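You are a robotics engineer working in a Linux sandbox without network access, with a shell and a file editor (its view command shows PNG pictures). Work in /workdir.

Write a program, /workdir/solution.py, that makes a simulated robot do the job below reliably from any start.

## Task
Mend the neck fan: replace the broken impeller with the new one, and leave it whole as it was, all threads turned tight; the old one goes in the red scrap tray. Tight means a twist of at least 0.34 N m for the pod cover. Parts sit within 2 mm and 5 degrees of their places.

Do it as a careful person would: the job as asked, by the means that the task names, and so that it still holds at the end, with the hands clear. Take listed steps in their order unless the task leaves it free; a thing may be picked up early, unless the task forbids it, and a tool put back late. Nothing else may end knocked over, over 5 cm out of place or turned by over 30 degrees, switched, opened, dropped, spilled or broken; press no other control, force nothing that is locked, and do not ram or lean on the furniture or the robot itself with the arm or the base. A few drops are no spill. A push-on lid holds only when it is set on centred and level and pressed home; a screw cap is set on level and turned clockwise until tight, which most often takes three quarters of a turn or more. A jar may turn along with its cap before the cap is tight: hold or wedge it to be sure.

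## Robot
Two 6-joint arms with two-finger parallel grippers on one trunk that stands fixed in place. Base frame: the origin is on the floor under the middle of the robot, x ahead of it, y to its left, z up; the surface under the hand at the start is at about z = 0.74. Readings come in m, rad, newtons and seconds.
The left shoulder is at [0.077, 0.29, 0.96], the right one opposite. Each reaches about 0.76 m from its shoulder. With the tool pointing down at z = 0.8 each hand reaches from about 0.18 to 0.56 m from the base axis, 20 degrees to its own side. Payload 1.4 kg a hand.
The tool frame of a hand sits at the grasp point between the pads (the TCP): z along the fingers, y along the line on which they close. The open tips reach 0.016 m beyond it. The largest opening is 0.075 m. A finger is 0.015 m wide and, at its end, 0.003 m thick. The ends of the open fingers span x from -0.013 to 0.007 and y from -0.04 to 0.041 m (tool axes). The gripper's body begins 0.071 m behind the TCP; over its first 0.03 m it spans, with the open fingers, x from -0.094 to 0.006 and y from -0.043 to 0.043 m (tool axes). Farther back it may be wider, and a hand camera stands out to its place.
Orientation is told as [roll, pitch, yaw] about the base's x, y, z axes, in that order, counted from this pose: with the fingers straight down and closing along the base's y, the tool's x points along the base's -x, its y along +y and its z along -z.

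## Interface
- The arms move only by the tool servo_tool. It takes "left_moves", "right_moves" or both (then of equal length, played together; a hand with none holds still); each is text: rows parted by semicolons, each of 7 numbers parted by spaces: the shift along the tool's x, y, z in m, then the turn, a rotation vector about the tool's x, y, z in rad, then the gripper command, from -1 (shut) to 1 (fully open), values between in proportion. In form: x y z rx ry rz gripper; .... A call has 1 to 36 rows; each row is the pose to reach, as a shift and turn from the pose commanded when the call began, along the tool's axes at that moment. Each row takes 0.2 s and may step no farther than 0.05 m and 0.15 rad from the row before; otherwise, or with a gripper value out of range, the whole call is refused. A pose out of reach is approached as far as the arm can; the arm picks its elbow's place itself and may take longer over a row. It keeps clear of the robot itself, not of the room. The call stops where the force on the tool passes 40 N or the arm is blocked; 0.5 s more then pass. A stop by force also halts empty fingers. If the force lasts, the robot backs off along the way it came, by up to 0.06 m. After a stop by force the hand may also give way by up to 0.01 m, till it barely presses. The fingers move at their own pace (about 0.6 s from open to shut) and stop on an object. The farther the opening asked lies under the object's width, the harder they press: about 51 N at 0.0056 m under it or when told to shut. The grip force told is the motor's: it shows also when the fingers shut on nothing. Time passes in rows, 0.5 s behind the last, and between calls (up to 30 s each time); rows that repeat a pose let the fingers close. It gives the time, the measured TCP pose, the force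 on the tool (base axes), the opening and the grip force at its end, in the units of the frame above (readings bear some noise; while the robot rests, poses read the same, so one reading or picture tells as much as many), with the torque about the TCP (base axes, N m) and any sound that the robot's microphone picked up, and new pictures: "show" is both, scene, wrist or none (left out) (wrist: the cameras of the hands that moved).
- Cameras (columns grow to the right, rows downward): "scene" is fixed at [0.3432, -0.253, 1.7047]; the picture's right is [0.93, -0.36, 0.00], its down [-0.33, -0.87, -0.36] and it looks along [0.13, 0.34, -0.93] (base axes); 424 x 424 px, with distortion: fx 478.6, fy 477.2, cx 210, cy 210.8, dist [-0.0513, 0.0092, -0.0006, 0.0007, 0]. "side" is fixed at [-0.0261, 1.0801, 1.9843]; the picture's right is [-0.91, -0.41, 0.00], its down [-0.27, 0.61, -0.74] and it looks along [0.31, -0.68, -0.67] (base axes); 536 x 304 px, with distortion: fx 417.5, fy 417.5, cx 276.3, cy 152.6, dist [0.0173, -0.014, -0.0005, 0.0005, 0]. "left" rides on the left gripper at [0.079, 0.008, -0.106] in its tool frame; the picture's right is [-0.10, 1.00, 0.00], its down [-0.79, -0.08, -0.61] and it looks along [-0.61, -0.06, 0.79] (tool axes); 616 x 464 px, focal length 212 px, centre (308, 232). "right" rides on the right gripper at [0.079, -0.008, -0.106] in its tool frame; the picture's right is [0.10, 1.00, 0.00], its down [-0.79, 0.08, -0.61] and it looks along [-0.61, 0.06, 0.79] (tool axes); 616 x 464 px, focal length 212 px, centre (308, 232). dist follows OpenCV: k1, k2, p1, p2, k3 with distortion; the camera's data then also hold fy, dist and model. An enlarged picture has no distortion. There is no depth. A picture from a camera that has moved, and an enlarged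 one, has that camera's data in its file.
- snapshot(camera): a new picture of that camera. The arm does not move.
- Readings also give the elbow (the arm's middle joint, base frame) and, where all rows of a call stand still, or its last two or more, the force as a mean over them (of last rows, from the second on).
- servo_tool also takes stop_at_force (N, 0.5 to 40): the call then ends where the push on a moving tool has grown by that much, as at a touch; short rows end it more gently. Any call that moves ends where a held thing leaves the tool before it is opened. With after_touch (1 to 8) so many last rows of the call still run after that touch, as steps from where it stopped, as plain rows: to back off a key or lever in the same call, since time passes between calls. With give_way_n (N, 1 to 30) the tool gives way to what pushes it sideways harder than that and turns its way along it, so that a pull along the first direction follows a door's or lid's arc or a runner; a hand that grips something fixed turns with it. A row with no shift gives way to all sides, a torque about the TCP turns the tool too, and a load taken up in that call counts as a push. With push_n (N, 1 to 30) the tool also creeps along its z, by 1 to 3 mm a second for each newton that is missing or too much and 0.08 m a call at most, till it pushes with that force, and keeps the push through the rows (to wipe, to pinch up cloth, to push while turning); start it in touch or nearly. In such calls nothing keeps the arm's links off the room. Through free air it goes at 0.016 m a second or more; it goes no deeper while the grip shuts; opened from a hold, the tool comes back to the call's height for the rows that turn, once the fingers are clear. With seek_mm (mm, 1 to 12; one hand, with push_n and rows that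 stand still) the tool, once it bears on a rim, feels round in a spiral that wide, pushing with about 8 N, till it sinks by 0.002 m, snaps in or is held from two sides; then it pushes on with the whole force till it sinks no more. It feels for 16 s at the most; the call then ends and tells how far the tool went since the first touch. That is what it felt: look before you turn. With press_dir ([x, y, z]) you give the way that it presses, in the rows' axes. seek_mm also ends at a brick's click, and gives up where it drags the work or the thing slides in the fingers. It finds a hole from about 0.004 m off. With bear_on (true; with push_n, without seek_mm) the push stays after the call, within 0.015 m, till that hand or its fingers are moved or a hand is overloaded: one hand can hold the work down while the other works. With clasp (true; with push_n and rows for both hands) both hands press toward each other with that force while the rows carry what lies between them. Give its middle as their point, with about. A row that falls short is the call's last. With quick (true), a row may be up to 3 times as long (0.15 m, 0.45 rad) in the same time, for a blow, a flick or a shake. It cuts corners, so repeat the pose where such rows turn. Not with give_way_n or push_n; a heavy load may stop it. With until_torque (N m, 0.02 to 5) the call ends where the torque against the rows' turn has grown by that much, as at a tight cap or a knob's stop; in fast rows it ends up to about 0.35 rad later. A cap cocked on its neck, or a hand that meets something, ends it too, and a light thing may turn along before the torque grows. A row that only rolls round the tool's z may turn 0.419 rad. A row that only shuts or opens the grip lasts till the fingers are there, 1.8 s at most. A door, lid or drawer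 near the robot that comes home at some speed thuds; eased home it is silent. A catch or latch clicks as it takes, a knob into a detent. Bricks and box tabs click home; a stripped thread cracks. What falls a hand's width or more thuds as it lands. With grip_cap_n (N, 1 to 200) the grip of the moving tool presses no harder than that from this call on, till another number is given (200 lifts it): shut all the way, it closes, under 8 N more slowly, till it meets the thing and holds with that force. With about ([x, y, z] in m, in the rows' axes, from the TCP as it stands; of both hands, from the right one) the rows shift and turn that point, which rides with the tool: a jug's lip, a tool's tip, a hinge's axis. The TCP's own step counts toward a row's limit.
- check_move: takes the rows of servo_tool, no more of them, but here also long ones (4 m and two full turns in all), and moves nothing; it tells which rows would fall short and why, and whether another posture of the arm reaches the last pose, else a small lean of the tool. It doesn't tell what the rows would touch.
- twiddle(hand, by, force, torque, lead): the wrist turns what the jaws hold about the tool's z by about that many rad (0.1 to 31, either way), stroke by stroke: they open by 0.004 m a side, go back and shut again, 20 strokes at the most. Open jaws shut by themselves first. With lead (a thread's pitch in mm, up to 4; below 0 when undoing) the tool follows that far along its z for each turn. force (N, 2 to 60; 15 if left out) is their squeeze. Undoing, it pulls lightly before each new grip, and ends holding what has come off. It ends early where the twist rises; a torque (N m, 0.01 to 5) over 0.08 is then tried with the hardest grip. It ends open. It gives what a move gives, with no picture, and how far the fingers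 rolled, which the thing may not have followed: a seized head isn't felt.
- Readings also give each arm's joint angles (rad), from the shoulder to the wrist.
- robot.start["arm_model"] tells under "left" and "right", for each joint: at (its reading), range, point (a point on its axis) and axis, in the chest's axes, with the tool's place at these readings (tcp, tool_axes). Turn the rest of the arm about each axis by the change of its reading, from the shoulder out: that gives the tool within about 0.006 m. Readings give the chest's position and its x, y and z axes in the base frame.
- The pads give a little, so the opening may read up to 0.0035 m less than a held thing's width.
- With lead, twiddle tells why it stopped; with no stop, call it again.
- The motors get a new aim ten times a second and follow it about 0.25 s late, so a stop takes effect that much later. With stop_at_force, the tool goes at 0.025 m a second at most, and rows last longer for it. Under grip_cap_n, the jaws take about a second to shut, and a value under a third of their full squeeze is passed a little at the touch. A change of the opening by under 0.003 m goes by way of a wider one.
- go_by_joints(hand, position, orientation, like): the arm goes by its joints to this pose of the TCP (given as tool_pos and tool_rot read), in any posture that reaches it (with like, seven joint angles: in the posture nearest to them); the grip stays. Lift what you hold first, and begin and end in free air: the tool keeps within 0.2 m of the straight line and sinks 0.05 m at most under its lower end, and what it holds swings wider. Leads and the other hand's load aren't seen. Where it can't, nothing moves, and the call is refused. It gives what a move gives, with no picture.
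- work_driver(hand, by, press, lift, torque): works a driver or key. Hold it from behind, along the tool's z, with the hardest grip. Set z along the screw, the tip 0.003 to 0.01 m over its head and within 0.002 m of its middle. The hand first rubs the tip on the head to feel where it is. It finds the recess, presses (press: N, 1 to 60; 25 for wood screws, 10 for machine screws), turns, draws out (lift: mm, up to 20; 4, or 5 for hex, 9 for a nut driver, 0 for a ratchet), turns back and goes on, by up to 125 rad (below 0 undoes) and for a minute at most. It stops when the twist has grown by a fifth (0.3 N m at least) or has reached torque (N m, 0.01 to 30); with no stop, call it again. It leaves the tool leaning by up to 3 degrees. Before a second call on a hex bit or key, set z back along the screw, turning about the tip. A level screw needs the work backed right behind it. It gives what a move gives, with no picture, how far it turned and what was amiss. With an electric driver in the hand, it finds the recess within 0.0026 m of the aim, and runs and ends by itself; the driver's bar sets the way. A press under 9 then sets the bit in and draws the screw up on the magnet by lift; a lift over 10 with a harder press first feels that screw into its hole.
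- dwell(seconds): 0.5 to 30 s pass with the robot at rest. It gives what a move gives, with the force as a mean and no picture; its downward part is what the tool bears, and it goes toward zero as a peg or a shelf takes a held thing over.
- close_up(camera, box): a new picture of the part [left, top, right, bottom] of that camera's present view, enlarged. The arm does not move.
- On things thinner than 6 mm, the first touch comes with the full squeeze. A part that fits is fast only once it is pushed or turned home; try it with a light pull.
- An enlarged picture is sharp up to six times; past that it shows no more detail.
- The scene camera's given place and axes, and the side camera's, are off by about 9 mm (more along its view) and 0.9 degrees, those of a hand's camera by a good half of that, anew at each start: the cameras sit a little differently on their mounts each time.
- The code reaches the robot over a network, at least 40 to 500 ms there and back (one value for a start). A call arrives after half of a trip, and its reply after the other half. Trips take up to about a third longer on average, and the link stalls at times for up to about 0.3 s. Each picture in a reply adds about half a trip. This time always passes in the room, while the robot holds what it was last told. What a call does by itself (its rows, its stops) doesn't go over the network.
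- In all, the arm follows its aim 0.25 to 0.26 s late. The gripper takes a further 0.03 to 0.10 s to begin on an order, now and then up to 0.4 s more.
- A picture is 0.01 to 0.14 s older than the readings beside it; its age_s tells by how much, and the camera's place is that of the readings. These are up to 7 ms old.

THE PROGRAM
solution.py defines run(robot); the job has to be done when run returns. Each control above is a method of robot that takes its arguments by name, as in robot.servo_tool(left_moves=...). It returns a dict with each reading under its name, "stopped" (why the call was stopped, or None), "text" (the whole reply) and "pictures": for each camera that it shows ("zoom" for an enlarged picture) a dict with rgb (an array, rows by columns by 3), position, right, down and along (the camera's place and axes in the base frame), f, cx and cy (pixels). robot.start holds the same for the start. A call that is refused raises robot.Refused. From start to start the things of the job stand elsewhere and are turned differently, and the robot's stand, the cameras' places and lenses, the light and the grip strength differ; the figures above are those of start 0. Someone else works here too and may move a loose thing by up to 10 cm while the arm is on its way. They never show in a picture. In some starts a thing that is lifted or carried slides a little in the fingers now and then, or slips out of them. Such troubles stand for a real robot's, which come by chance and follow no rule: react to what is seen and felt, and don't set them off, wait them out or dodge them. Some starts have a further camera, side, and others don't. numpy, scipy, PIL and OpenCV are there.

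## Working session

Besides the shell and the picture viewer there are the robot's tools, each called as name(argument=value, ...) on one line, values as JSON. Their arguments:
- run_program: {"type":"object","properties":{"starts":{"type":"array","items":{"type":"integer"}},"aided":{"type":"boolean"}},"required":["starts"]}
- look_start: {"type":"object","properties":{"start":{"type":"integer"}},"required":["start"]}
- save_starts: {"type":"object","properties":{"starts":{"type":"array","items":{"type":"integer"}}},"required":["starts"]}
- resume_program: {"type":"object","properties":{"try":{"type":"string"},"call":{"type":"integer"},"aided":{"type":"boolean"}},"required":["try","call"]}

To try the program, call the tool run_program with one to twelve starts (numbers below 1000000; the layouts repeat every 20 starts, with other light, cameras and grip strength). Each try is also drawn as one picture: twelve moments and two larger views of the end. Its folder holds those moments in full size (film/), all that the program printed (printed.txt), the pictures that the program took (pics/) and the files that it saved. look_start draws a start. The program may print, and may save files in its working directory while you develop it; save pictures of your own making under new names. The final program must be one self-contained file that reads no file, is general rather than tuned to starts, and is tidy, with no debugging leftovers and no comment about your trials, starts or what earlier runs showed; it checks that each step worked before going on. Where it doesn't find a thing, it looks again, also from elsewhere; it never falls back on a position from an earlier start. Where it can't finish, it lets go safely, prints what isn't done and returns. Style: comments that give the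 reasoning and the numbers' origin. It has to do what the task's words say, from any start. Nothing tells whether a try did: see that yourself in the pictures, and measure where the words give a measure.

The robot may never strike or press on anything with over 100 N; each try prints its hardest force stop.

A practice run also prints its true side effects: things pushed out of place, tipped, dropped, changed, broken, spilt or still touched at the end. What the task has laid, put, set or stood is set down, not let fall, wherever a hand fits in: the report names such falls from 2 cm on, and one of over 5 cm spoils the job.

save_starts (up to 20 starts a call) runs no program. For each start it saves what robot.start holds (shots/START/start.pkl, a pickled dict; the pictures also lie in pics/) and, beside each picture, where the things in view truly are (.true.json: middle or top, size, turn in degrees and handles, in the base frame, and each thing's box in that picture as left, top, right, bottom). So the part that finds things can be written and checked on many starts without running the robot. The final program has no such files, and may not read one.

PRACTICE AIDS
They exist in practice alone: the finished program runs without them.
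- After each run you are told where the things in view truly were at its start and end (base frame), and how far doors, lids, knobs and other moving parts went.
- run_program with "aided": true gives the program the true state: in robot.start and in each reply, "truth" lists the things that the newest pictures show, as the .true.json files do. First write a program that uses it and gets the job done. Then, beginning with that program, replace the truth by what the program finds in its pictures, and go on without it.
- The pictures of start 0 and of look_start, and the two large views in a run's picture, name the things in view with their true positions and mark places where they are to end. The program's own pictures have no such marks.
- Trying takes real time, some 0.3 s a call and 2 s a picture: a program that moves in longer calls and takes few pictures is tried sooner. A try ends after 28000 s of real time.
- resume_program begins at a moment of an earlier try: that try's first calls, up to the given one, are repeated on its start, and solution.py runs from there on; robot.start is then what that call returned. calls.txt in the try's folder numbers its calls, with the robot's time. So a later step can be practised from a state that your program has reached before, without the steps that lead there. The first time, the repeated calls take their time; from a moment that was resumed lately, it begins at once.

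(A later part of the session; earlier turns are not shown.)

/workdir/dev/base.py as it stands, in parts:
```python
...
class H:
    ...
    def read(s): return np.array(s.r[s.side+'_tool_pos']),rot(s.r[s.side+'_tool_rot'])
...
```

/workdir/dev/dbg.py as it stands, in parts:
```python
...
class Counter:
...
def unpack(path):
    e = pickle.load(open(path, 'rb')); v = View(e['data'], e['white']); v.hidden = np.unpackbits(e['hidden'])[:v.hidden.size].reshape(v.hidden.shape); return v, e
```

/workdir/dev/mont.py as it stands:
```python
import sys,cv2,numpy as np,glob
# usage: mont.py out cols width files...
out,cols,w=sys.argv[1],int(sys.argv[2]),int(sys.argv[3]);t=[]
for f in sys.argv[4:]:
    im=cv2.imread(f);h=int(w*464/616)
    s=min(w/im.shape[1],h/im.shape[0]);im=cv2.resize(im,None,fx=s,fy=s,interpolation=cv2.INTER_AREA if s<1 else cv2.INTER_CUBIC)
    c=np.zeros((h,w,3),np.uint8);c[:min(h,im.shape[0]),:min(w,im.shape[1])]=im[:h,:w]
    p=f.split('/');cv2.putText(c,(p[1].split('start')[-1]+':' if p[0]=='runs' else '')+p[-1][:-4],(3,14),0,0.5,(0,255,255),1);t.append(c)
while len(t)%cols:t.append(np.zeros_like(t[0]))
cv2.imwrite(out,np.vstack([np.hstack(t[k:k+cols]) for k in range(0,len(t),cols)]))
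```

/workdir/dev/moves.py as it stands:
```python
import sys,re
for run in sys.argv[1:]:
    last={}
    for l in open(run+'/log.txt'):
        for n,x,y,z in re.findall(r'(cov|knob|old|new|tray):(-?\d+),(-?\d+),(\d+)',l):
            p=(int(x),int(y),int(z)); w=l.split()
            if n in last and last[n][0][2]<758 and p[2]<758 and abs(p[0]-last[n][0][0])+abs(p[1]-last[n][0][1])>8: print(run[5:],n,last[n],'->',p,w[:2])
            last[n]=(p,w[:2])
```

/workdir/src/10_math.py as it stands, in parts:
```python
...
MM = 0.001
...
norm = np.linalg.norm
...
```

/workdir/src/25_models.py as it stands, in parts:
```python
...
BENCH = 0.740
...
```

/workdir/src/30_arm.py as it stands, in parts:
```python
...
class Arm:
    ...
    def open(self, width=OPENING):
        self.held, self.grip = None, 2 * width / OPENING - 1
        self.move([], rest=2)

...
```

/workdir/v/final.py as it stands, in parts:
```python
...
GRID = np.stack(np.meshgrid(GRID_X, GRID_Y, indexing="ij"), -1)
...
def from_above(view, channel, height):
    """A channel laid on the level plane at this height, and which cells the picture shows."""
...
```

View /workdir/v/a.png

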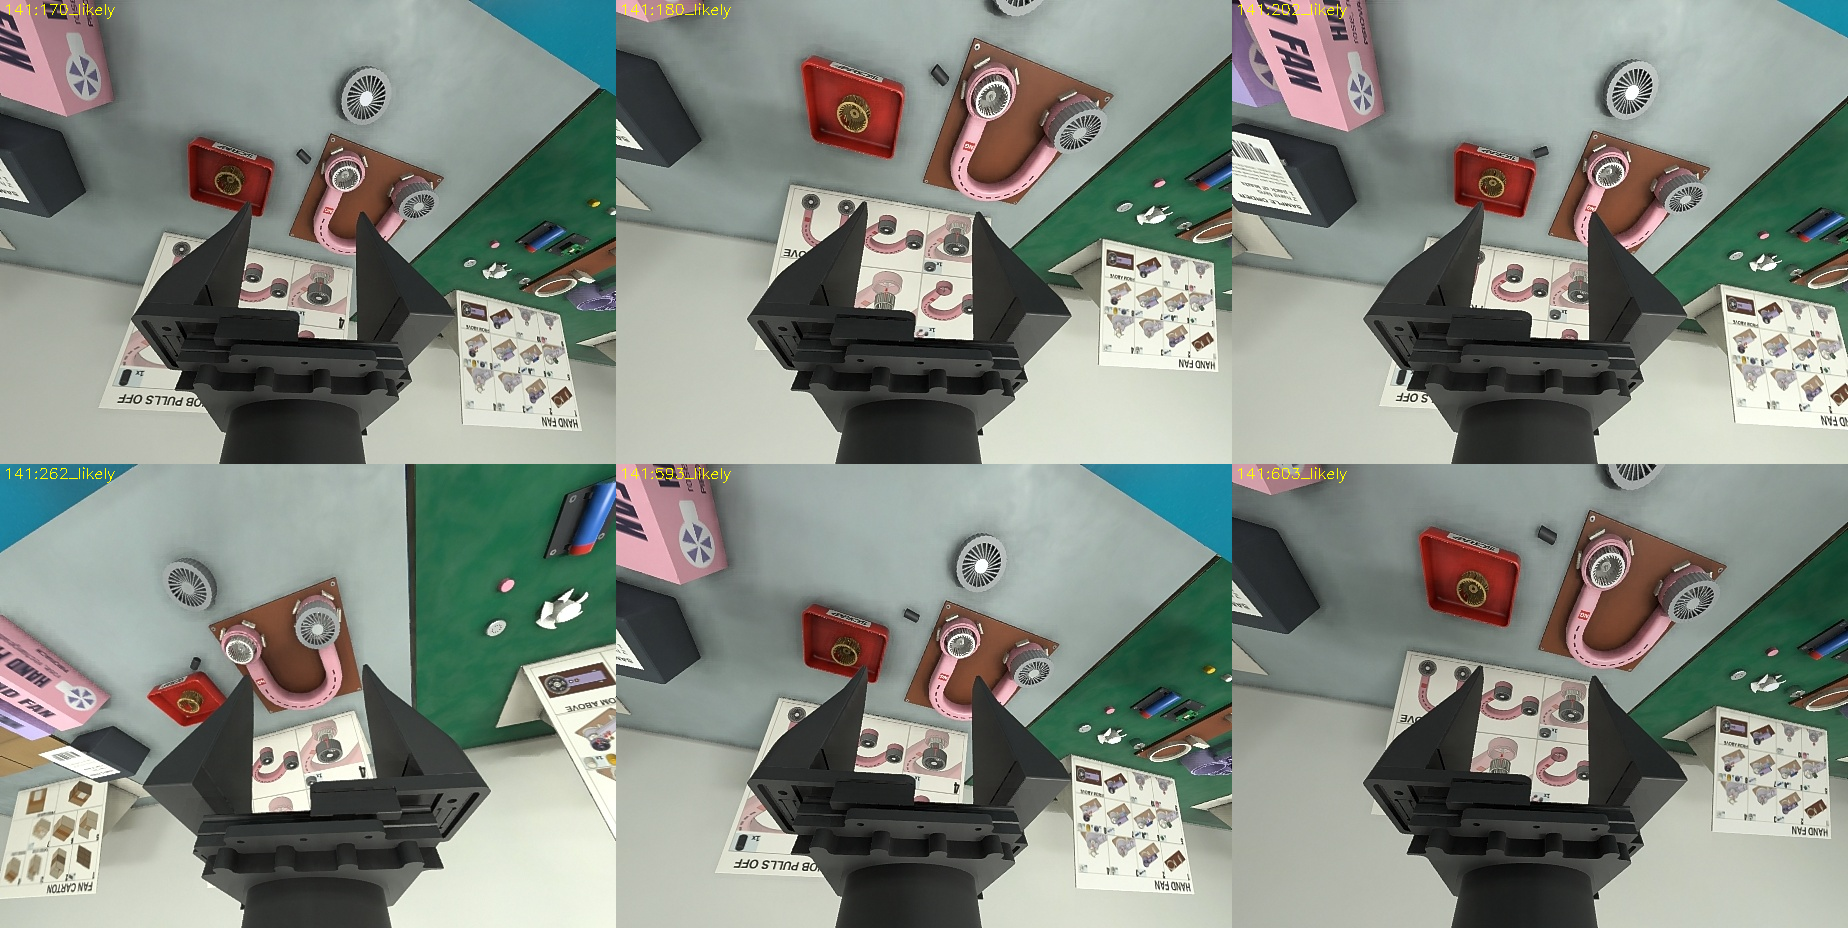

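```bash
cd /workdir; D=runs/039_start141/d; grep -n "fallen knob\|lying" runs/039_start141/log.txt | awk '{ if ($0 ~ /fallen/ || $(NF-21)+0 > 0.55) print }' | sed 's/cov:[^ ]* y[^ ]* t[^ ]*//; s/old:.*//' | cut -c1-150 | head -70; grep "lying" runs/039_start141/log.txt | sed 's/cov:[^ ]* y[^ ]* t[^ ]*//; s/old:.*//' | awk -F'\\|\\|' '{n=split($1,a," "); if (a[n]>0.54) print}' | cut -c1-150
```

```text
26:182 t285 lying [451.5  -86.18 737.26] 64.7359 [76] 0.86 ||  knob:459,-92,747 y154 t90 
28:184 t292 locate fallen knob [448.99 -81.9  737.79] [76] 0.86 -0.0057 ||  knob:459,-92,747 y154 t90 
29:186 t294 locate fallen knob [448.36 -79.99 737.76] [71] 0.81 -0.0032 ||  knob:459,-92,747 y154 t90 
31:188 t296 locate fallen knob [448.68 -79.43 737.9 ] [63] 0.72 -0.0051 ||  knob:459,-92,747 y154 t90 
33:190 t298 locate fallen knob [448.92 -79.76 737.67] [63] 0.72 -0.0016 ||  knob:459,-92,747 y154 t90 
35:192 t301 locate fallen knob [448.85 -79.99 737.29] [50] 0.57 -0.0033 ||  knob:459,-92,747 y154 t90 
48:208 t325 lying [471.21 125.87 748.02] 26.6967 [34] 0.39 ||  knob:464,-130,747 y-145 t90 
64:229 t347 lying [451.32 -48.83 748.96] 92.1358 [50] 0.57 ||  knob:464,-130,747 y-145 t90 
65:230 t347 TROUBLE the fallen knob is out of reach  knob:464,-130,747 y-145 t90 
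76:246 t368 lying [450.29 -45.18 743.51] 91.1831 [38] 0.43 ||  knob:464,-130,747 y-145 t90 
79:250 t378 lying [473.43  75.59 745.99] 140.7953 [31] 0.35 ||  knob:464,-130,747 y-145 t90 
81:252 t378 lying [453.28 129.54 747.75] 0.9749 [34] 0.39 ||  knob:464,-130,747 y-145 t90 
83:254 t378 lying [ 505.43 -138.59  743.14] 0.7348 [27] 0.31 ||  knob:464,-130,747 y-145 t90 
85:256 t378 lying [464.85  -9.35 746.95] 118.4059 [47] 0.53 ||  knob:464,-130,747 y-145 t90 
88:264 t396 lying [ 451.59 -121.33  737.78] 124.9171 [72] 0.82 ||  knob:464,-130,747 y-145 t90 
90:270 t411 locate fallen knob [ 450.26 -121.51  737.6 ] [59] 0.67 -0.0082 ||  knob:464,-130,747 y-145 t90 
91:272 t413 locate fallen knob [ 450.85 -121.93  737.35] [61] 0.69 -0.0047 ||  knob:464,-130,747 y-145 t90 
93:274 t415 locate fallen knob [ 449.82 -120.45  737.73] [59] 0.67 -0.0062 ||  knob:464,-130,747 y-145 t90 
95:276 t417 locate fallen knob [ 449.75 -120.32  737.89] [58] 0.66 -0.0043 ||  knob:464,-130,747 y-145 t90 
97:278 t420 locate fallen knob [ 449.43 -120.41  738.52] [75] 0.85 -0.0047 ||  knob:464,-130,747 y-145 t90 
138:331 t495 lying [340.44 -42.1  740.47] 29.2476 [28] 0.32 ||  knob:449,-105,747 y-57 t90 
142:335 t505 locate fallen knob [ 434.1  -100.41  737.25] [82] 0.93 -0.0046 ||  knob:449,-105,747 y-57 t90 
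143:337 t507 locate fallen knob [433.56 -99.59 737.81] [86] 0.98 -0.0012 ||  knob:449,-105,747 y-57 t90 
145:339 t509 locate fallen knob [433.7  -99.69 737.58] [87] 0.99 -0.0019 ||  knob:449,-105,747 y-57 t90 
147:341 t511 locate fallen knob [ 433.61 -100.52  737.91] [77] 0.88 0.0022 ||  knob:449,-105,747 y-57 t90 
190:399 t596 lying [337.98 -23.92 735.25] 117.1938 [29] 0.33 ||  knob:463,-106,747 y54 t90 
195:405 t605 lying [ 498.44 -136.94  740.43] 90.3787 [29] 0.34 ||  knob:463,-106,747 y54 t90 
199:409 t613 locate fallen knob [ 454.61 -102.33  737.74] [78] 0.89 -0.0112 ||  knob:463,-106,747 y54 t90 
200:411 t615 locate fallen knob [ 454.41 -101.73  737.94] [74] 0.84 -0.0105 ||  knob:463,-106,747 y54 t90 
202:413 t617 locate fallen knob [ 454.36 -101.75  738.09] [64] 0.73 -0.0073 ||  knob:463,-106,747 y54 t90 
204:415 t619 locate fallen knob [ 454.96 -103.01  738.16] [71] 0.81 -0.0095 ||  knob:463,-106,747 y54 t90 
206:417 t622 locate fallen knob [ 455.01 -102.94  737.56] [60] 0.68 -0.0069 ||  knob:463,-106,747 y54 t90 
219:433 t643 lying [340.28 -53.94 737.73] 147.0331 [34] 0.39 ||  knob:464,-104,747 y31 t90 
221:435 t643 lying [364.19 -34.93 742.99] 145.131 [34] 0.4 ||  knob:464,-104,747 y31 t90 
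226:441 t653 lying [473.96  76.66 747.17] 149.3131 [34] 0.39 ||  knob:464,-104,747 y31 t90 
232:447 t665 locate fallen knob [ 452.73 -102.73  737.01] [50] 0.57 0.0777 ||  knob:464,-104,747 y31 t90 
233:449 t668 locate fallen knob [ 452.09 -100.3   737.3 ] [31] 0.35 0.1651 ||  knob:464,-104,747 y31 t90 
238:455 t678 lying [ 491.58 -134.72  739.28] 91.3188 [30] 0.34 ||  knob:464,-104,747 y31 t90 
242:459 t678 lying [471.13  80.06 746.79] 146.0567 [33] 0.38 ||  knob:464,-104,747 y31 t90 
247:465 t688 lying [ 488.31 -138.24  741.31] 91.2103 [32] 0.36 ||  knob:464,-104,747 y31 t90 
259:481 t701 TROUBLE the fallen knob is out of reach  knob:464,-104,747 y31 t90 
264:492 t727 lying [324.89 -41.13 739.63] 145.7846 [36] 0.42 ||  knob:464,-104,747 y31 t90 
268:496 t727 lying [439.21 128.18 740.75] 147.2298 [39] 0.44 ||  knob:464,-104,747 y31 t90 
273:502 t736 lying [446.23 -51.04 750.58] 88.8286 [35] 0.4 ||  knob:464,-104,747 y31 t90 
282:516 t754 lying [451.79 -93.71 738.8 ] 120.9077 [75] 0.85 ||  knob:464,-104,747 y31 t90 
284:523 t772 locate fallen knob [450.84 -97.1  738.72] [73] 0.83 -0.0009 ||  knob:464,-104,747 y31 t90 
285:525 t774 locate fallen knob [449.34 -94.11 738.63] [65] 0.74 -0.0022 ||  knob:464,-104,747 y31 t90 
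287:527 t776 locate fallen knob [449.7  -94.25 738.9 ] [63] 0.72 0.0003 ||  knob:464,-104,747 y31 t90 
289:529 t778 locate fallen knob [449.37 -94.16 738.99] [66] 0.75 -0.0022 ||  knob:464,-104,747 y31 t90 
291:531 t781 locate fallen knob [449.59 -94.3  738.91] [69] 0.78 -0.0028 ||  knob:464,-104,747 y31 t90 
293:533 t783 locate fallen knob [449.77 -94.45 739.26] [64] 0.73 0.0004 ||  knob:464,-104,747 y31 t90 
342:597 t876 lying [362.4  -37.31 746.73] 144.8669 [35] 0.41 ||  knob:451,-106,747 y-8 t90 
351:607 t886 lying [475.04  79.25 745.94] 150.4093 [35] 0.4 ||  knob:451,-106,747 y-8 t90 
353:609 t886 lying [362.5  -33.73 740.56] 30.0619 [22] 0.52 ||  knob:451,-106,747 y-8 t90 
355:611 t886 lying [ 561.34 -136.74  739.98] 90.5916 [36] 0.41 ||  knob:451,-106,747 y-8 t90 
358:615 t896 lying [487.64 108.2  749.64] 11.1533 [36] 0.41 ||  knob:451,-106,747 y-8 t90 
361:618 t896 TROUBLE the fallen knob is out of reach  knob:451,-106,747 y-8 t90 
372:631 t916 lying [441.92 -96.55 738.63] 82.1689 [80] 0.91 ||  knob:451,-106,747 y-8 t90 
374:634 t933 locate fallen knob [ 444.08 -100.13  740.98] [55] 0.62 0.0175 ||  knob:451,-106,747 y-8 t90 
375:636 t936 locate fallen knob [445.41 -99.23 740.89] [54] 0.61 0.0283 ||  knob:451,-106,747 y-8 t90 
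377:638 t938 locate fallen knob [445.57 -99.29 740.7 ] [53] 0.6 0.0231 ||  knob:451,-106,747 y-8 t90 
379:640 t940 locate fallen knob [445.33 -99.35 740.57] [52] 0.59 0.0324 ||  knob:451,-106,747 y-8 t90 
381:642 t943 locate fallen knob [438.76 -98.62 735.42] [28] 0.32 0.0462 ||  knob:451,-106,747 y-8 t90 
383:646 t948 locate fallen knob [ 445.22 -100.19  740.77] [50] 0.57 0.0301 ||  knob:451,-106,747 y-8 t90 
385:648 t950 locate fallen knob [445.38 -99.94 740.13] [52] 0.59 0.0228 ||  knob:451,-106,747 y-8 t90 
387:650 t952 locate fallen knob [445.58 -98.54 741.38] [48] 0.55 0.0366 ||  knob:451,-106,747 y-8 t90 
401:667 t978 lying [ 499.68 -136.75  740.62] 90.4704 [30] 0.35 ||  knob:451,-106,747 y-8 t90 
405:671 t978 lying [474.25  77.19 748.24] 150.6663 [35] 0.4 ||  knob:451,-106,747 y-8 t90 
407:673 t978 lying [442.16 -99.91 737.04] 81.4762 [82] 0.93 ||  knob:451,-106,747 y-8 t90 
409:676 t994 locate fallen knob [453.24 -97.21 732.22] [32] 0.36 0.042 ||  knob:451,-106,747 y-8 t90 
182 t285 lying [451.5  -86.18 737.26] 64.7359 [76] 0.86 ||  knob:459,-92,747 y154 t90 
229 t347 lying [451.32 -48.83 748.96] 92.1358 [50] 0.57 ||  knob:464,-130,747 y-145 t90 
264 t396 lying [ 451.59 -121.33  737.78] 124.9171 [72] 0.82 ||  knob:464,-130,747 y-145 t90 
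333 t495 lying [ 433.93 -103.09  737.16] -146.8619 [83] 0.94 ||  knob:449,-105,747 y-57 t90 
407 t605 lying [ 457.54 -106.5   736.36] -36.3266 [69] 0.78 ||  knob:463,-106,747 y54 t90 
445 t653 lying [ 457.28 -106.09  735.84] -58.6688 [76] 0.86 ||  knob:464,-104,747 y31 t90 
480 t701 lying [473.29 -23.99 748.72] -90.3341 [53] 0.62 ||  knob:464,-104,747 y31 t90 
516 t754 lying [451.79 -93.71 738.8 ] 120.9077 [75] 0.85 ||  knob:464,-104,747 y31 t90 
617 t896 lying [476.76 -26.71 743.42] -94.5636 [54] 0.63 ||  knob:451,-106,747 y-8 t90 
631 t916 lying [441.92 -96.55 738.63] 82.1689 [80] 0.91 ||  knob:451,-106,747 y-8 t90 
673 t978 lying [442.16 -99.91 737.04] 81.4762 [82] 0.93 ||  knob:451,-106,747 y-8 t90 
705 t1028 lying [474.14 -25.71 745.98] -91.5909 [51] 0.59 ||  knob:451,-106,747 y-8 t90 
722 t1050 lying [441.68 -96.7  738.57] 82.2078 [78] 0.89 ||  knob:451,-106,747 y-8 t90 
759 t1112 lying [474.64 -26.21 746.18] -92.0722 [51] 0.59 ||  knob:451,-106,747 y-8 t90 
781 t1139 lying [ 442.09 -112.03  737.41] -98.5496 [50] 0.57 ||  knob:451,-106,747 y-8 t90 
```

```bash
cd /workdir; D=runs/039_start141/d; python3 dev/mont.py v/a.png 4 460 $D/182_lying.jpg $D/407_lying.jpg $D/445_lying.jpg $D/516_lying.jpg $D/631_lying.jpg $D/781_lying.jpg $D/447_locate.jpg $D/449_locate.jpg $D/634_locate.jpg $D/642_locate.jpg $D/783_locate.jpg $D/804_locate.jpg
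```

```text
(no output)
```

View /workdir/v/a.png

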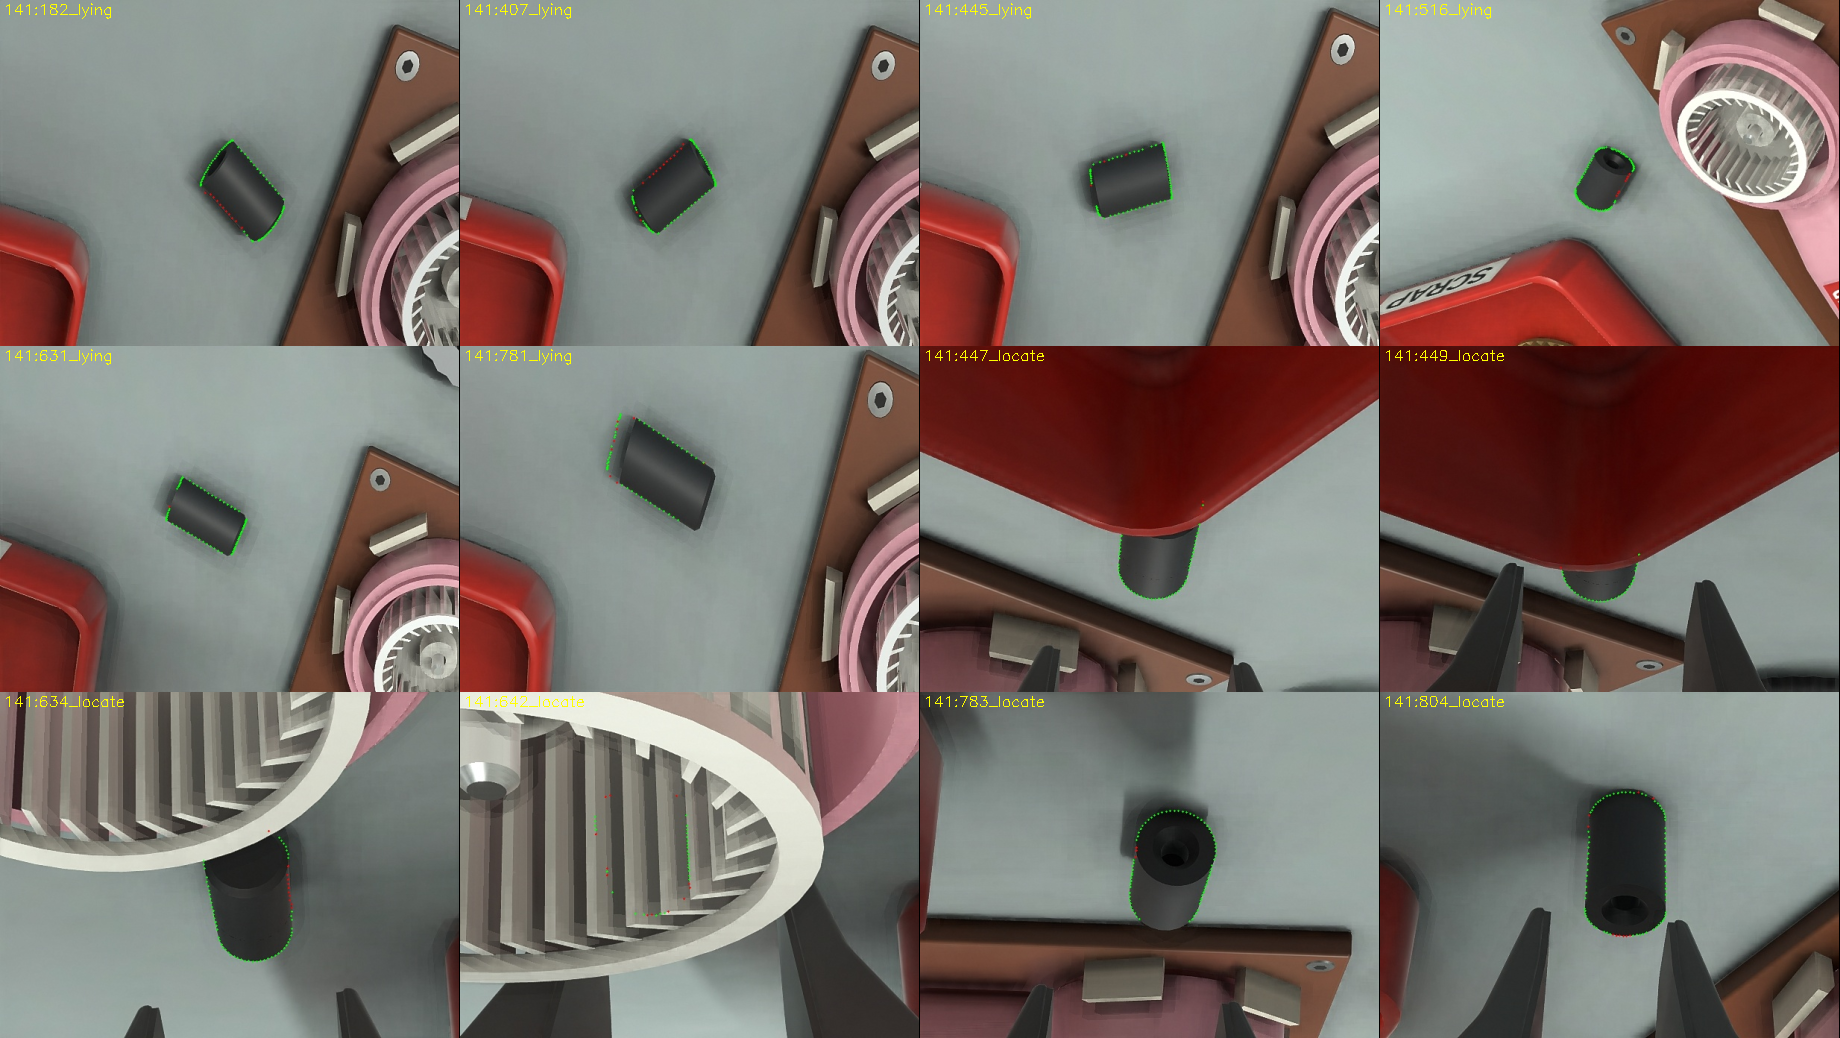

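```bash
cd /workdir; ls runs | sed 's/_.*//' | uniq -c | tail -20 | tr '\n' ' '; ls runs/*/d/*_likely.pkl | wc -l;  ls runs/*/d/*_tray.pkl | wc -l; python3 dev/moves.py runs/03[0-5]* | cut -c1-200; df -h /workdir | tail -1
```

```text
      1 021       3 022       1 023       1 024       6 025       2 026       4 027      12 028      12 029       1 030       1 031       1 032       1 033      12 034      12 035       6 036       1 037       1 038       1 039       3 040 255
333
/dev/vda        252G   11G   71G  14% /Traceback (most recent call last):
  File "/workdir/dev/moves.py", line 4, in <module>
    for l in open(run+'/log.txt'):
             ~~~~^^^^^^^^^^^^^^^^
FileNotFoundError: [Errno 2] No such file or directory: 'runs/030_start127/log.txt'
```

```bash
cd /workdir; python3 dev/moves.py $(for d in runs/02[5-9]* runs/03[45]*; do [ -f $d/log.txt ] && echo $d; done) | cut -c1-200; cat dev/moves.py
```

```text
025_start1 new ((312, -146, 752), ['90', 't143']) -> (383, -115, 752) ['100', 't163']
025_start1 new ((383, -115, 752), ['100', 't163']) -> (392, -110, 752) ['103', 't166']
025_start7 cov ((403, 15, 752), ['176', 't274']) -> (403, 88, 752) ['179', 't286']
025_start8 cov ((307, 143, 752), ['149', 't253']) -> (269, 71, 752) ['151', 't257']
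027_start10 new ((379, -89, 752), ['122', 't227']) -> (399, -165, 752) ['124', 't232']
028_start104 new ((328, -103, 752), ['124', 't230']) -> (282, -21, 752) ['127', 't240']
029_start121 cov ((357, -48, 752), ['171', 't286']) -> (370, 9, 752) ['173', 't291']
029_start123 cov ((357, 136, 752), ['174', 't290']) -> (373, 221, 752) ['176', 't295']
029_start125 new ((319, -65, 752), ['115', 't193']) -> (360, 5, 752) ['117', 't198']
029_start139 knob ((386, 69, 750), ['176', 't333']) -> (441, 53, 750) ['178', 't338']
034_start133 cov ((357, 173, 752), ['199', 't348']) -> (369, 92, 752) ['201', 't353']
034_start138 knob ((434, -152, 750), ['139', 't252']) -> (509, -142, 750) ['141', 't256']
035_start146 knob ((457, -3, 750), ['154', 't292']) -> (358, -8, 750) ['156', 't298']
035_start148 new ((379, 2, 752), ['116', 't224']) -> (311, -4, 752) ['119', 't234']
035_start150 knob ((433, -122, 750), ['142', 't217']) -> (490, -168, 750) ['144', 't222']
035_start151 knob ((456, 1, 750), ['174', 't297']) -> (362, 20, 750) ['176', 't301']
import sys,re
for run in sys.argv[1:]:
    last={}
    for l in open(run+'/log.txt'):
        for n,x,y,z in re.findall(r'(cov|knob|old|new|tray):(-?\d+),(-?\d+),(\d+)',l):
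            p=(int(x),int(y),int(z)); w=l.split()
            if n in last and last[n][0][2]<758 and p[2]<758 and abs(p[0]-last[n][0][0])+abs(p[1]-last[n][0][1])>8: print(run[5:],n,last[n],'->',p,w[:2])
            last[n]=(p,w[:2])
```

```bash
cd /workdir; cat > dev/m2.py <<'E'
exec(open('/workdir/dev/lib.py').read())
def dark_spots(view):
    shade, shown = from_above(view, np.log(cv2.GaussianBlur(view.warm, (0, 0), 1) + 0.1), BENCH + 8 * MM)
    shade = np.where(shown, shade, np.log(0.1))
    depth = ndimage.grey_erosion(ndimage.grey_closing(shade, 9) - shade, 3)
    peaks = (depth == ndimage.maximum_filter(depth, 9)) & (depth > 0.2)
    return sorted(zip(depth[peaks], GRID[peaks]), key=lambda e: -e[0])
import collections
res = collections.Counter(); rows = []
for f in sorted(glob.glob('runs/0[23]*/d/*_likely.pkl') + glob.glob('runs/0[23]*/d/*_tray.pkl')):
    v, e = unpack(f)
    k = [t for t in (e['truth'] or []) if t['name'] == 'retaining knob' and 'centre' in t]
    if not k or k[0]['centre'][2] > 0.76: continue
    c = np.array(k[0]['centre'])
    s = dark_spots(v)
    d = [norm(p - c[:2]) for _, p in s]
    r = next((i for i, x in enumerate(d) if x < 0.025), None)
    res[(k[0]['tilt'] > 45, r)] += 1
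    others = [q for i, (q, p) in enumerate(s) if d[i] > 0.025]
    rows.append((s[r][0] if r is not None else 0, others[0] if others else 0))
    if r is None or r > 0: print(f, r, k[0]['tilt'], c, [(round(float(q), 2), p.round(3)) for q, p in s[:4]])
print(res); rows = np.array(rows); print(np.percentile(rows, [0, 5, 25, 50, 75, 95, 100], axis=0))
E
python3 dev/m2.py | cut -c1-260 | tail -40
```

```text
runs/039_start141/d/202_likely.pkl 31 90 [ 0.46 -0.13  0.75] [(2.37, array([ 0.8 , -0.36])), (2.29, array([0.8 , 0.47])), (2.29, array([0.8 , 0.47])), (2.28, array([ 0.53, -0.  ]))]
runs/039_start141/d/212_likely.pkl 19 90 [ 0.46 -0.13  0.75] [(2.72, array([ 0.59, -0.55])), (2.72, array([ 0.59, -0.55])), (2.72, array([ 0.6 , -0.55])), (2.72, array([ 0.6 , -0.55]))]
runs/039_start141/d/225_likely.pkl 20 90 [ 0.46 -0.13  0.75] [(2.53, array([0.51, 0.19])), (2.23, array([ 0.59, -0.04])), (2.23, array([ 0.59, -0.04])), (2.23, array([ 0.59, -0.04]))]
runs/039_start141/d/238_likely.pkl 26 90 [ 0.46 -0.13  0.75] [(2.28, array([ 0.75, -0.55])), (2.28, array([ 0.75, -0.55])), (2.28, array([ 0.75, -0.54])), (2.21, array([ 0.57, -0.11]))]
runs/039_start141/d/248_likely.pkl 14 90 [ 0.46 -0.13  0.75] [(2.74, array([ 0.71, -0.13])), (2.74, array([ 0.71, -0.12])), (2.74, array([ 0.71, -0.12])), (2.74, array([ 0.71, -0.12]))]
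runs/039_start141/d/262_likely.pkl 10 90 [ 0.46 -0.13  0.75] [(2.31, array([0.55, 0.15])), (2.31, array([0.55, 0.16])), (2.24, array([ 0.5 , -0.06])), (2.24, array([ 0.5 , -0.05]))]
runs/039_start141/d/327_likely.pkl 9 90 [ 0.45 -0.1   0.75] [(2.83, array([ 0.66, -0.55])), (2.83, array([ 0.66, -0.55])), (2.01, array([ 0.56, -0.15])), (2.01, array([ 0.56, -0.15]))]
runs/039_start141/d/393_likely.pkl 9 90 [ 0.46 -0.11  0.75] [(2.77, array([ 0.65, -0.55])), (2.77, array([ 0.65, -0.55])), (2.77, array([ 0.65, -0.55])), (2.77, array([ 0.65, -0.55]))]
runs/039_start141/d/403_likely.pkl 21 90 [ 0.46 -0.11  0.75] [(2.76, array([ 0.65, -0.55])), (2.52, array([ 0.69, -0.18])), (2.52, array([ 0.69, -0.17])), (2.52, array([ 0.69, -0.17]))]
runs/039_start141/d/427_likely.pkl 7 90 [ 0.46 -0.1   0.75] [(2.82, array([ 0.68, -0.55])), (2.24, array([0.49, 0.05])), (2.01, array([ 0.55, -0.15])), (0.81, array([ 0.45, -0.44]))]
runs/039_start141/d/437_likely.pkl 15 90 [ 0.46 -0.1   0.75] [(2.76, array([ 0.66, -0.55])), (2.76, array([ 0.67, -0.55])), (2.51, array([ 0.69, -0.17])), (2.51, array([ 0.69, -0.16]))]
runs/039_start141/d/453_likely.pkl 13 90 [ 0.46 -0.1   0.75] [(2.73, array([ 0.63, -0.55])), (2.73, array([ 0.63, -0.55])), (2.7, array([ 0.8 , -0.31])), (2.21, array([0.51, 0.03]))]
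runs/039_start141/d/463_likely.pkl 11 90 [ 0.46 -0.1   0.75] [(2.75, array([ 0.63, -0.55])), (2.75, array([ 0.63, -0.55])), (2.75, array([ 0.64, -0.55])), (2.51, array([ 0.7 , -0.18]))]
runs/039_start141/d/476_likely.pkl 15 90 [ 0.46 -0.1   0.75] [(2.72, array([ 0.58, -0.01])), (2.45, array([0.51, 0.2 ])), (1.6, array([0.23, 0.18])), (1.6, array([0.23, 0.18]))]
runs/039_start141/d/490_likely.pkl 8 90 [ 0.46 -0.1   0.75] [(2.48, array([0.53, 0.12])), (2.24, array([ 0.58, -0.08])), (2.24, array([ 0.58, -0.08])), (0.75, array([0.43, 0.5 ]))]
runs/039_start141/d/500_likely.pkl 16 90 [ 0.46 -0.1   0.75] [(2.43, array([0.67, 0.15])), (2.31, array([ 0.73, -0.1 ])), (2.31, array([ 0.73, -0.1 ])), (2.31, array([ 0.73, -0.09]))]
runs/039_start141/d/514_likely.pkl 18 90 [ 0.46 -0.1   0.75] [(2.41, array([0.56, 0.55])), (2.41, array([0.56, 0.55])), (2.41, array([0.56, 0.55])), (2.41, array([0.56, 0.55]))]
runs/039_start141/d/593_likely.pkl 16 90 [ 0.45 -0.11  0.75] [(2.84, array([ 0.66, -0.55])), (2.78, array([ 0.8 , -0.29])), (2.25, array([0.5 , 0.04])), (2.25, array([0.5 , 0.04]))]
runs/039_start141/d/603_likely.pkl 28 90 [ 0.45 -0.11  0.75] [(2.73, array([ 0.65, -0.55])), (2.73, array([ 0.65, -0.55])), (2.73, array([ 0.65, -0.55])), (2.7, array([ 0.8 , -0.23]))]
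runs/039_start141/d/613_likely.pkl 53 90 [ 0.45 -0.11  0.75] [(2.44, array([0.5 , 0.22])), (1.99, array([0.58, 0.01])), (1.99, array([0.58, 0.01])), (1.99, array([0.58, 0.01]))]
runs/039_start141/d/623_likely.pkl 16 90 [ 0.45 -0.11  0.75] [(2.41, array([0.53, 0.12])), (2.41, array([0.53, 0.13])), (2.41, array([0.53, 0.13])), (2.41, array([0.53, 0.13]))]
runs/039_start141/d/655_likely.pkl 17 90 [ 0.45 -0.11  0.75] [(2.85, array([ 0.65, -0.55])), (2.76, array([ 0.8, -0.3])), (2.26, array([0.49, 0.04])), (2.26, array([0.49, 0.04]))]
runs/039_start141/d/665_likely.pkl 13 90 [ 0.45 -0.11  0.75] [(2.68, array([ 0.8 , -0.23])), (2.61, array([ 0.64, -0.55])), (2.25, array([ 0.68, -0.17])), (1.38, array([0.8 , 0.29]))]
runs/039_start141/d/681_likely.pkl 16 90 [ 0.45 -0.11  0.75] [(2.74, array([ 0.64, -0.55])), (2.26, array([0.49, 0.04])), (2.11, array([ 0.55, -0.16])), (2.11, array([ 0.55, -0.16]))]
runs/039_start141/d/691_likely.pkl 30 90 [ 0.45 -0.11  0.75] [(2.77, array([ 0.63, -0.55])), (2.31, array([0.64, 0.05])), (2.31, array([0.64, 0.05])), (2.31, array([0.64, 0.06]))]
runs/039_start141/d/701_likely.pkl 31 90 [ 0.45 -0.11  0.75] [(2.08, array([0.57, 0.  ])), (2.08, array([0.57, 0.01])), (2.08, array([ 0.57, -0.  ])), (2.08, array([0.57, 0.  ]))]
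runs/039_start141/d/714_likely.pkl 12 90 [ 0.45 -0.11  0.75] [(2.49, array([0.53, 0.12])), (2.49, array([0.53, 0.13])), (2.49, array([0.53, 0.13])), (2.49, array([0.53, 0.12]))]
runs/039_start141/d/737_likely.pkl 16 90 [ 0.45 -0.11  0.75] [(2.84, array([ 0.65, -0.55])), (2.84, array([ 0.65, -0.55])), (2.84, array([ 0.65, -0.55])), (2.84, array([ 0.66, -0.55]))]
runs/039_start141/d/747_likely.pkl 18 90 [ 0.45 -0.11  0.75] [(2.74, array([ 0.8 , -0.23])), (2.73, array([ 0.65, -0.55])), (2.32, array([ 0.68, -0.16])), (2.32, array([ 0.68, -0.16]))]
runs/039_start141/d/757_likely.pkl 25 90 [ 0.45 -0.11  0.75] [(2.41, array([0.49, 0.22])), (2.1, array([0.58, 0.01])), (2.1, array([0.58, 0.01])), (1.07, array([0.15, 0.21]))]
runs/039_start141/d/765_likely.pkl 17 90 [ 0.45 -0.11  0.75] [(2.49, array([0.53, 0.12])), (2.49, array([0.53, 0.13])), (2.49, array([0.53, 0.13])), (2.49, array([0.53, 0.12]))]
runs/039_start141/d/775_likely.pkl 16 90 [ 0.45 -0.11  0.75] [(2.36, array([0.68, 0.16])), (2.36, array([0.68, 0.16])), (2.24, array([ 0.78, -0.55])), (2.17, array([ 0.74, -0.1 ]))]
Counter({(False, None): 56, (False, 0): 16, (False, 9): 16, (False, 7): 15, (False, 8): 13, (False, 12): 12, (False, 11): 10, (False, 14): 10, (False, 5): 9, (False, 17): 9, (False, 19): 9, (False, 1): 8, (False, 10): 8, (False, 22): 8, (True, None): 8, (False
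[[0.   0.59]
 [0.   1.5 ]
 [0.51 2.36]
 [0.72 2.56]
 [0.84 2.72]
 [1.05 2.82]
 [2.28 2.91]]
```

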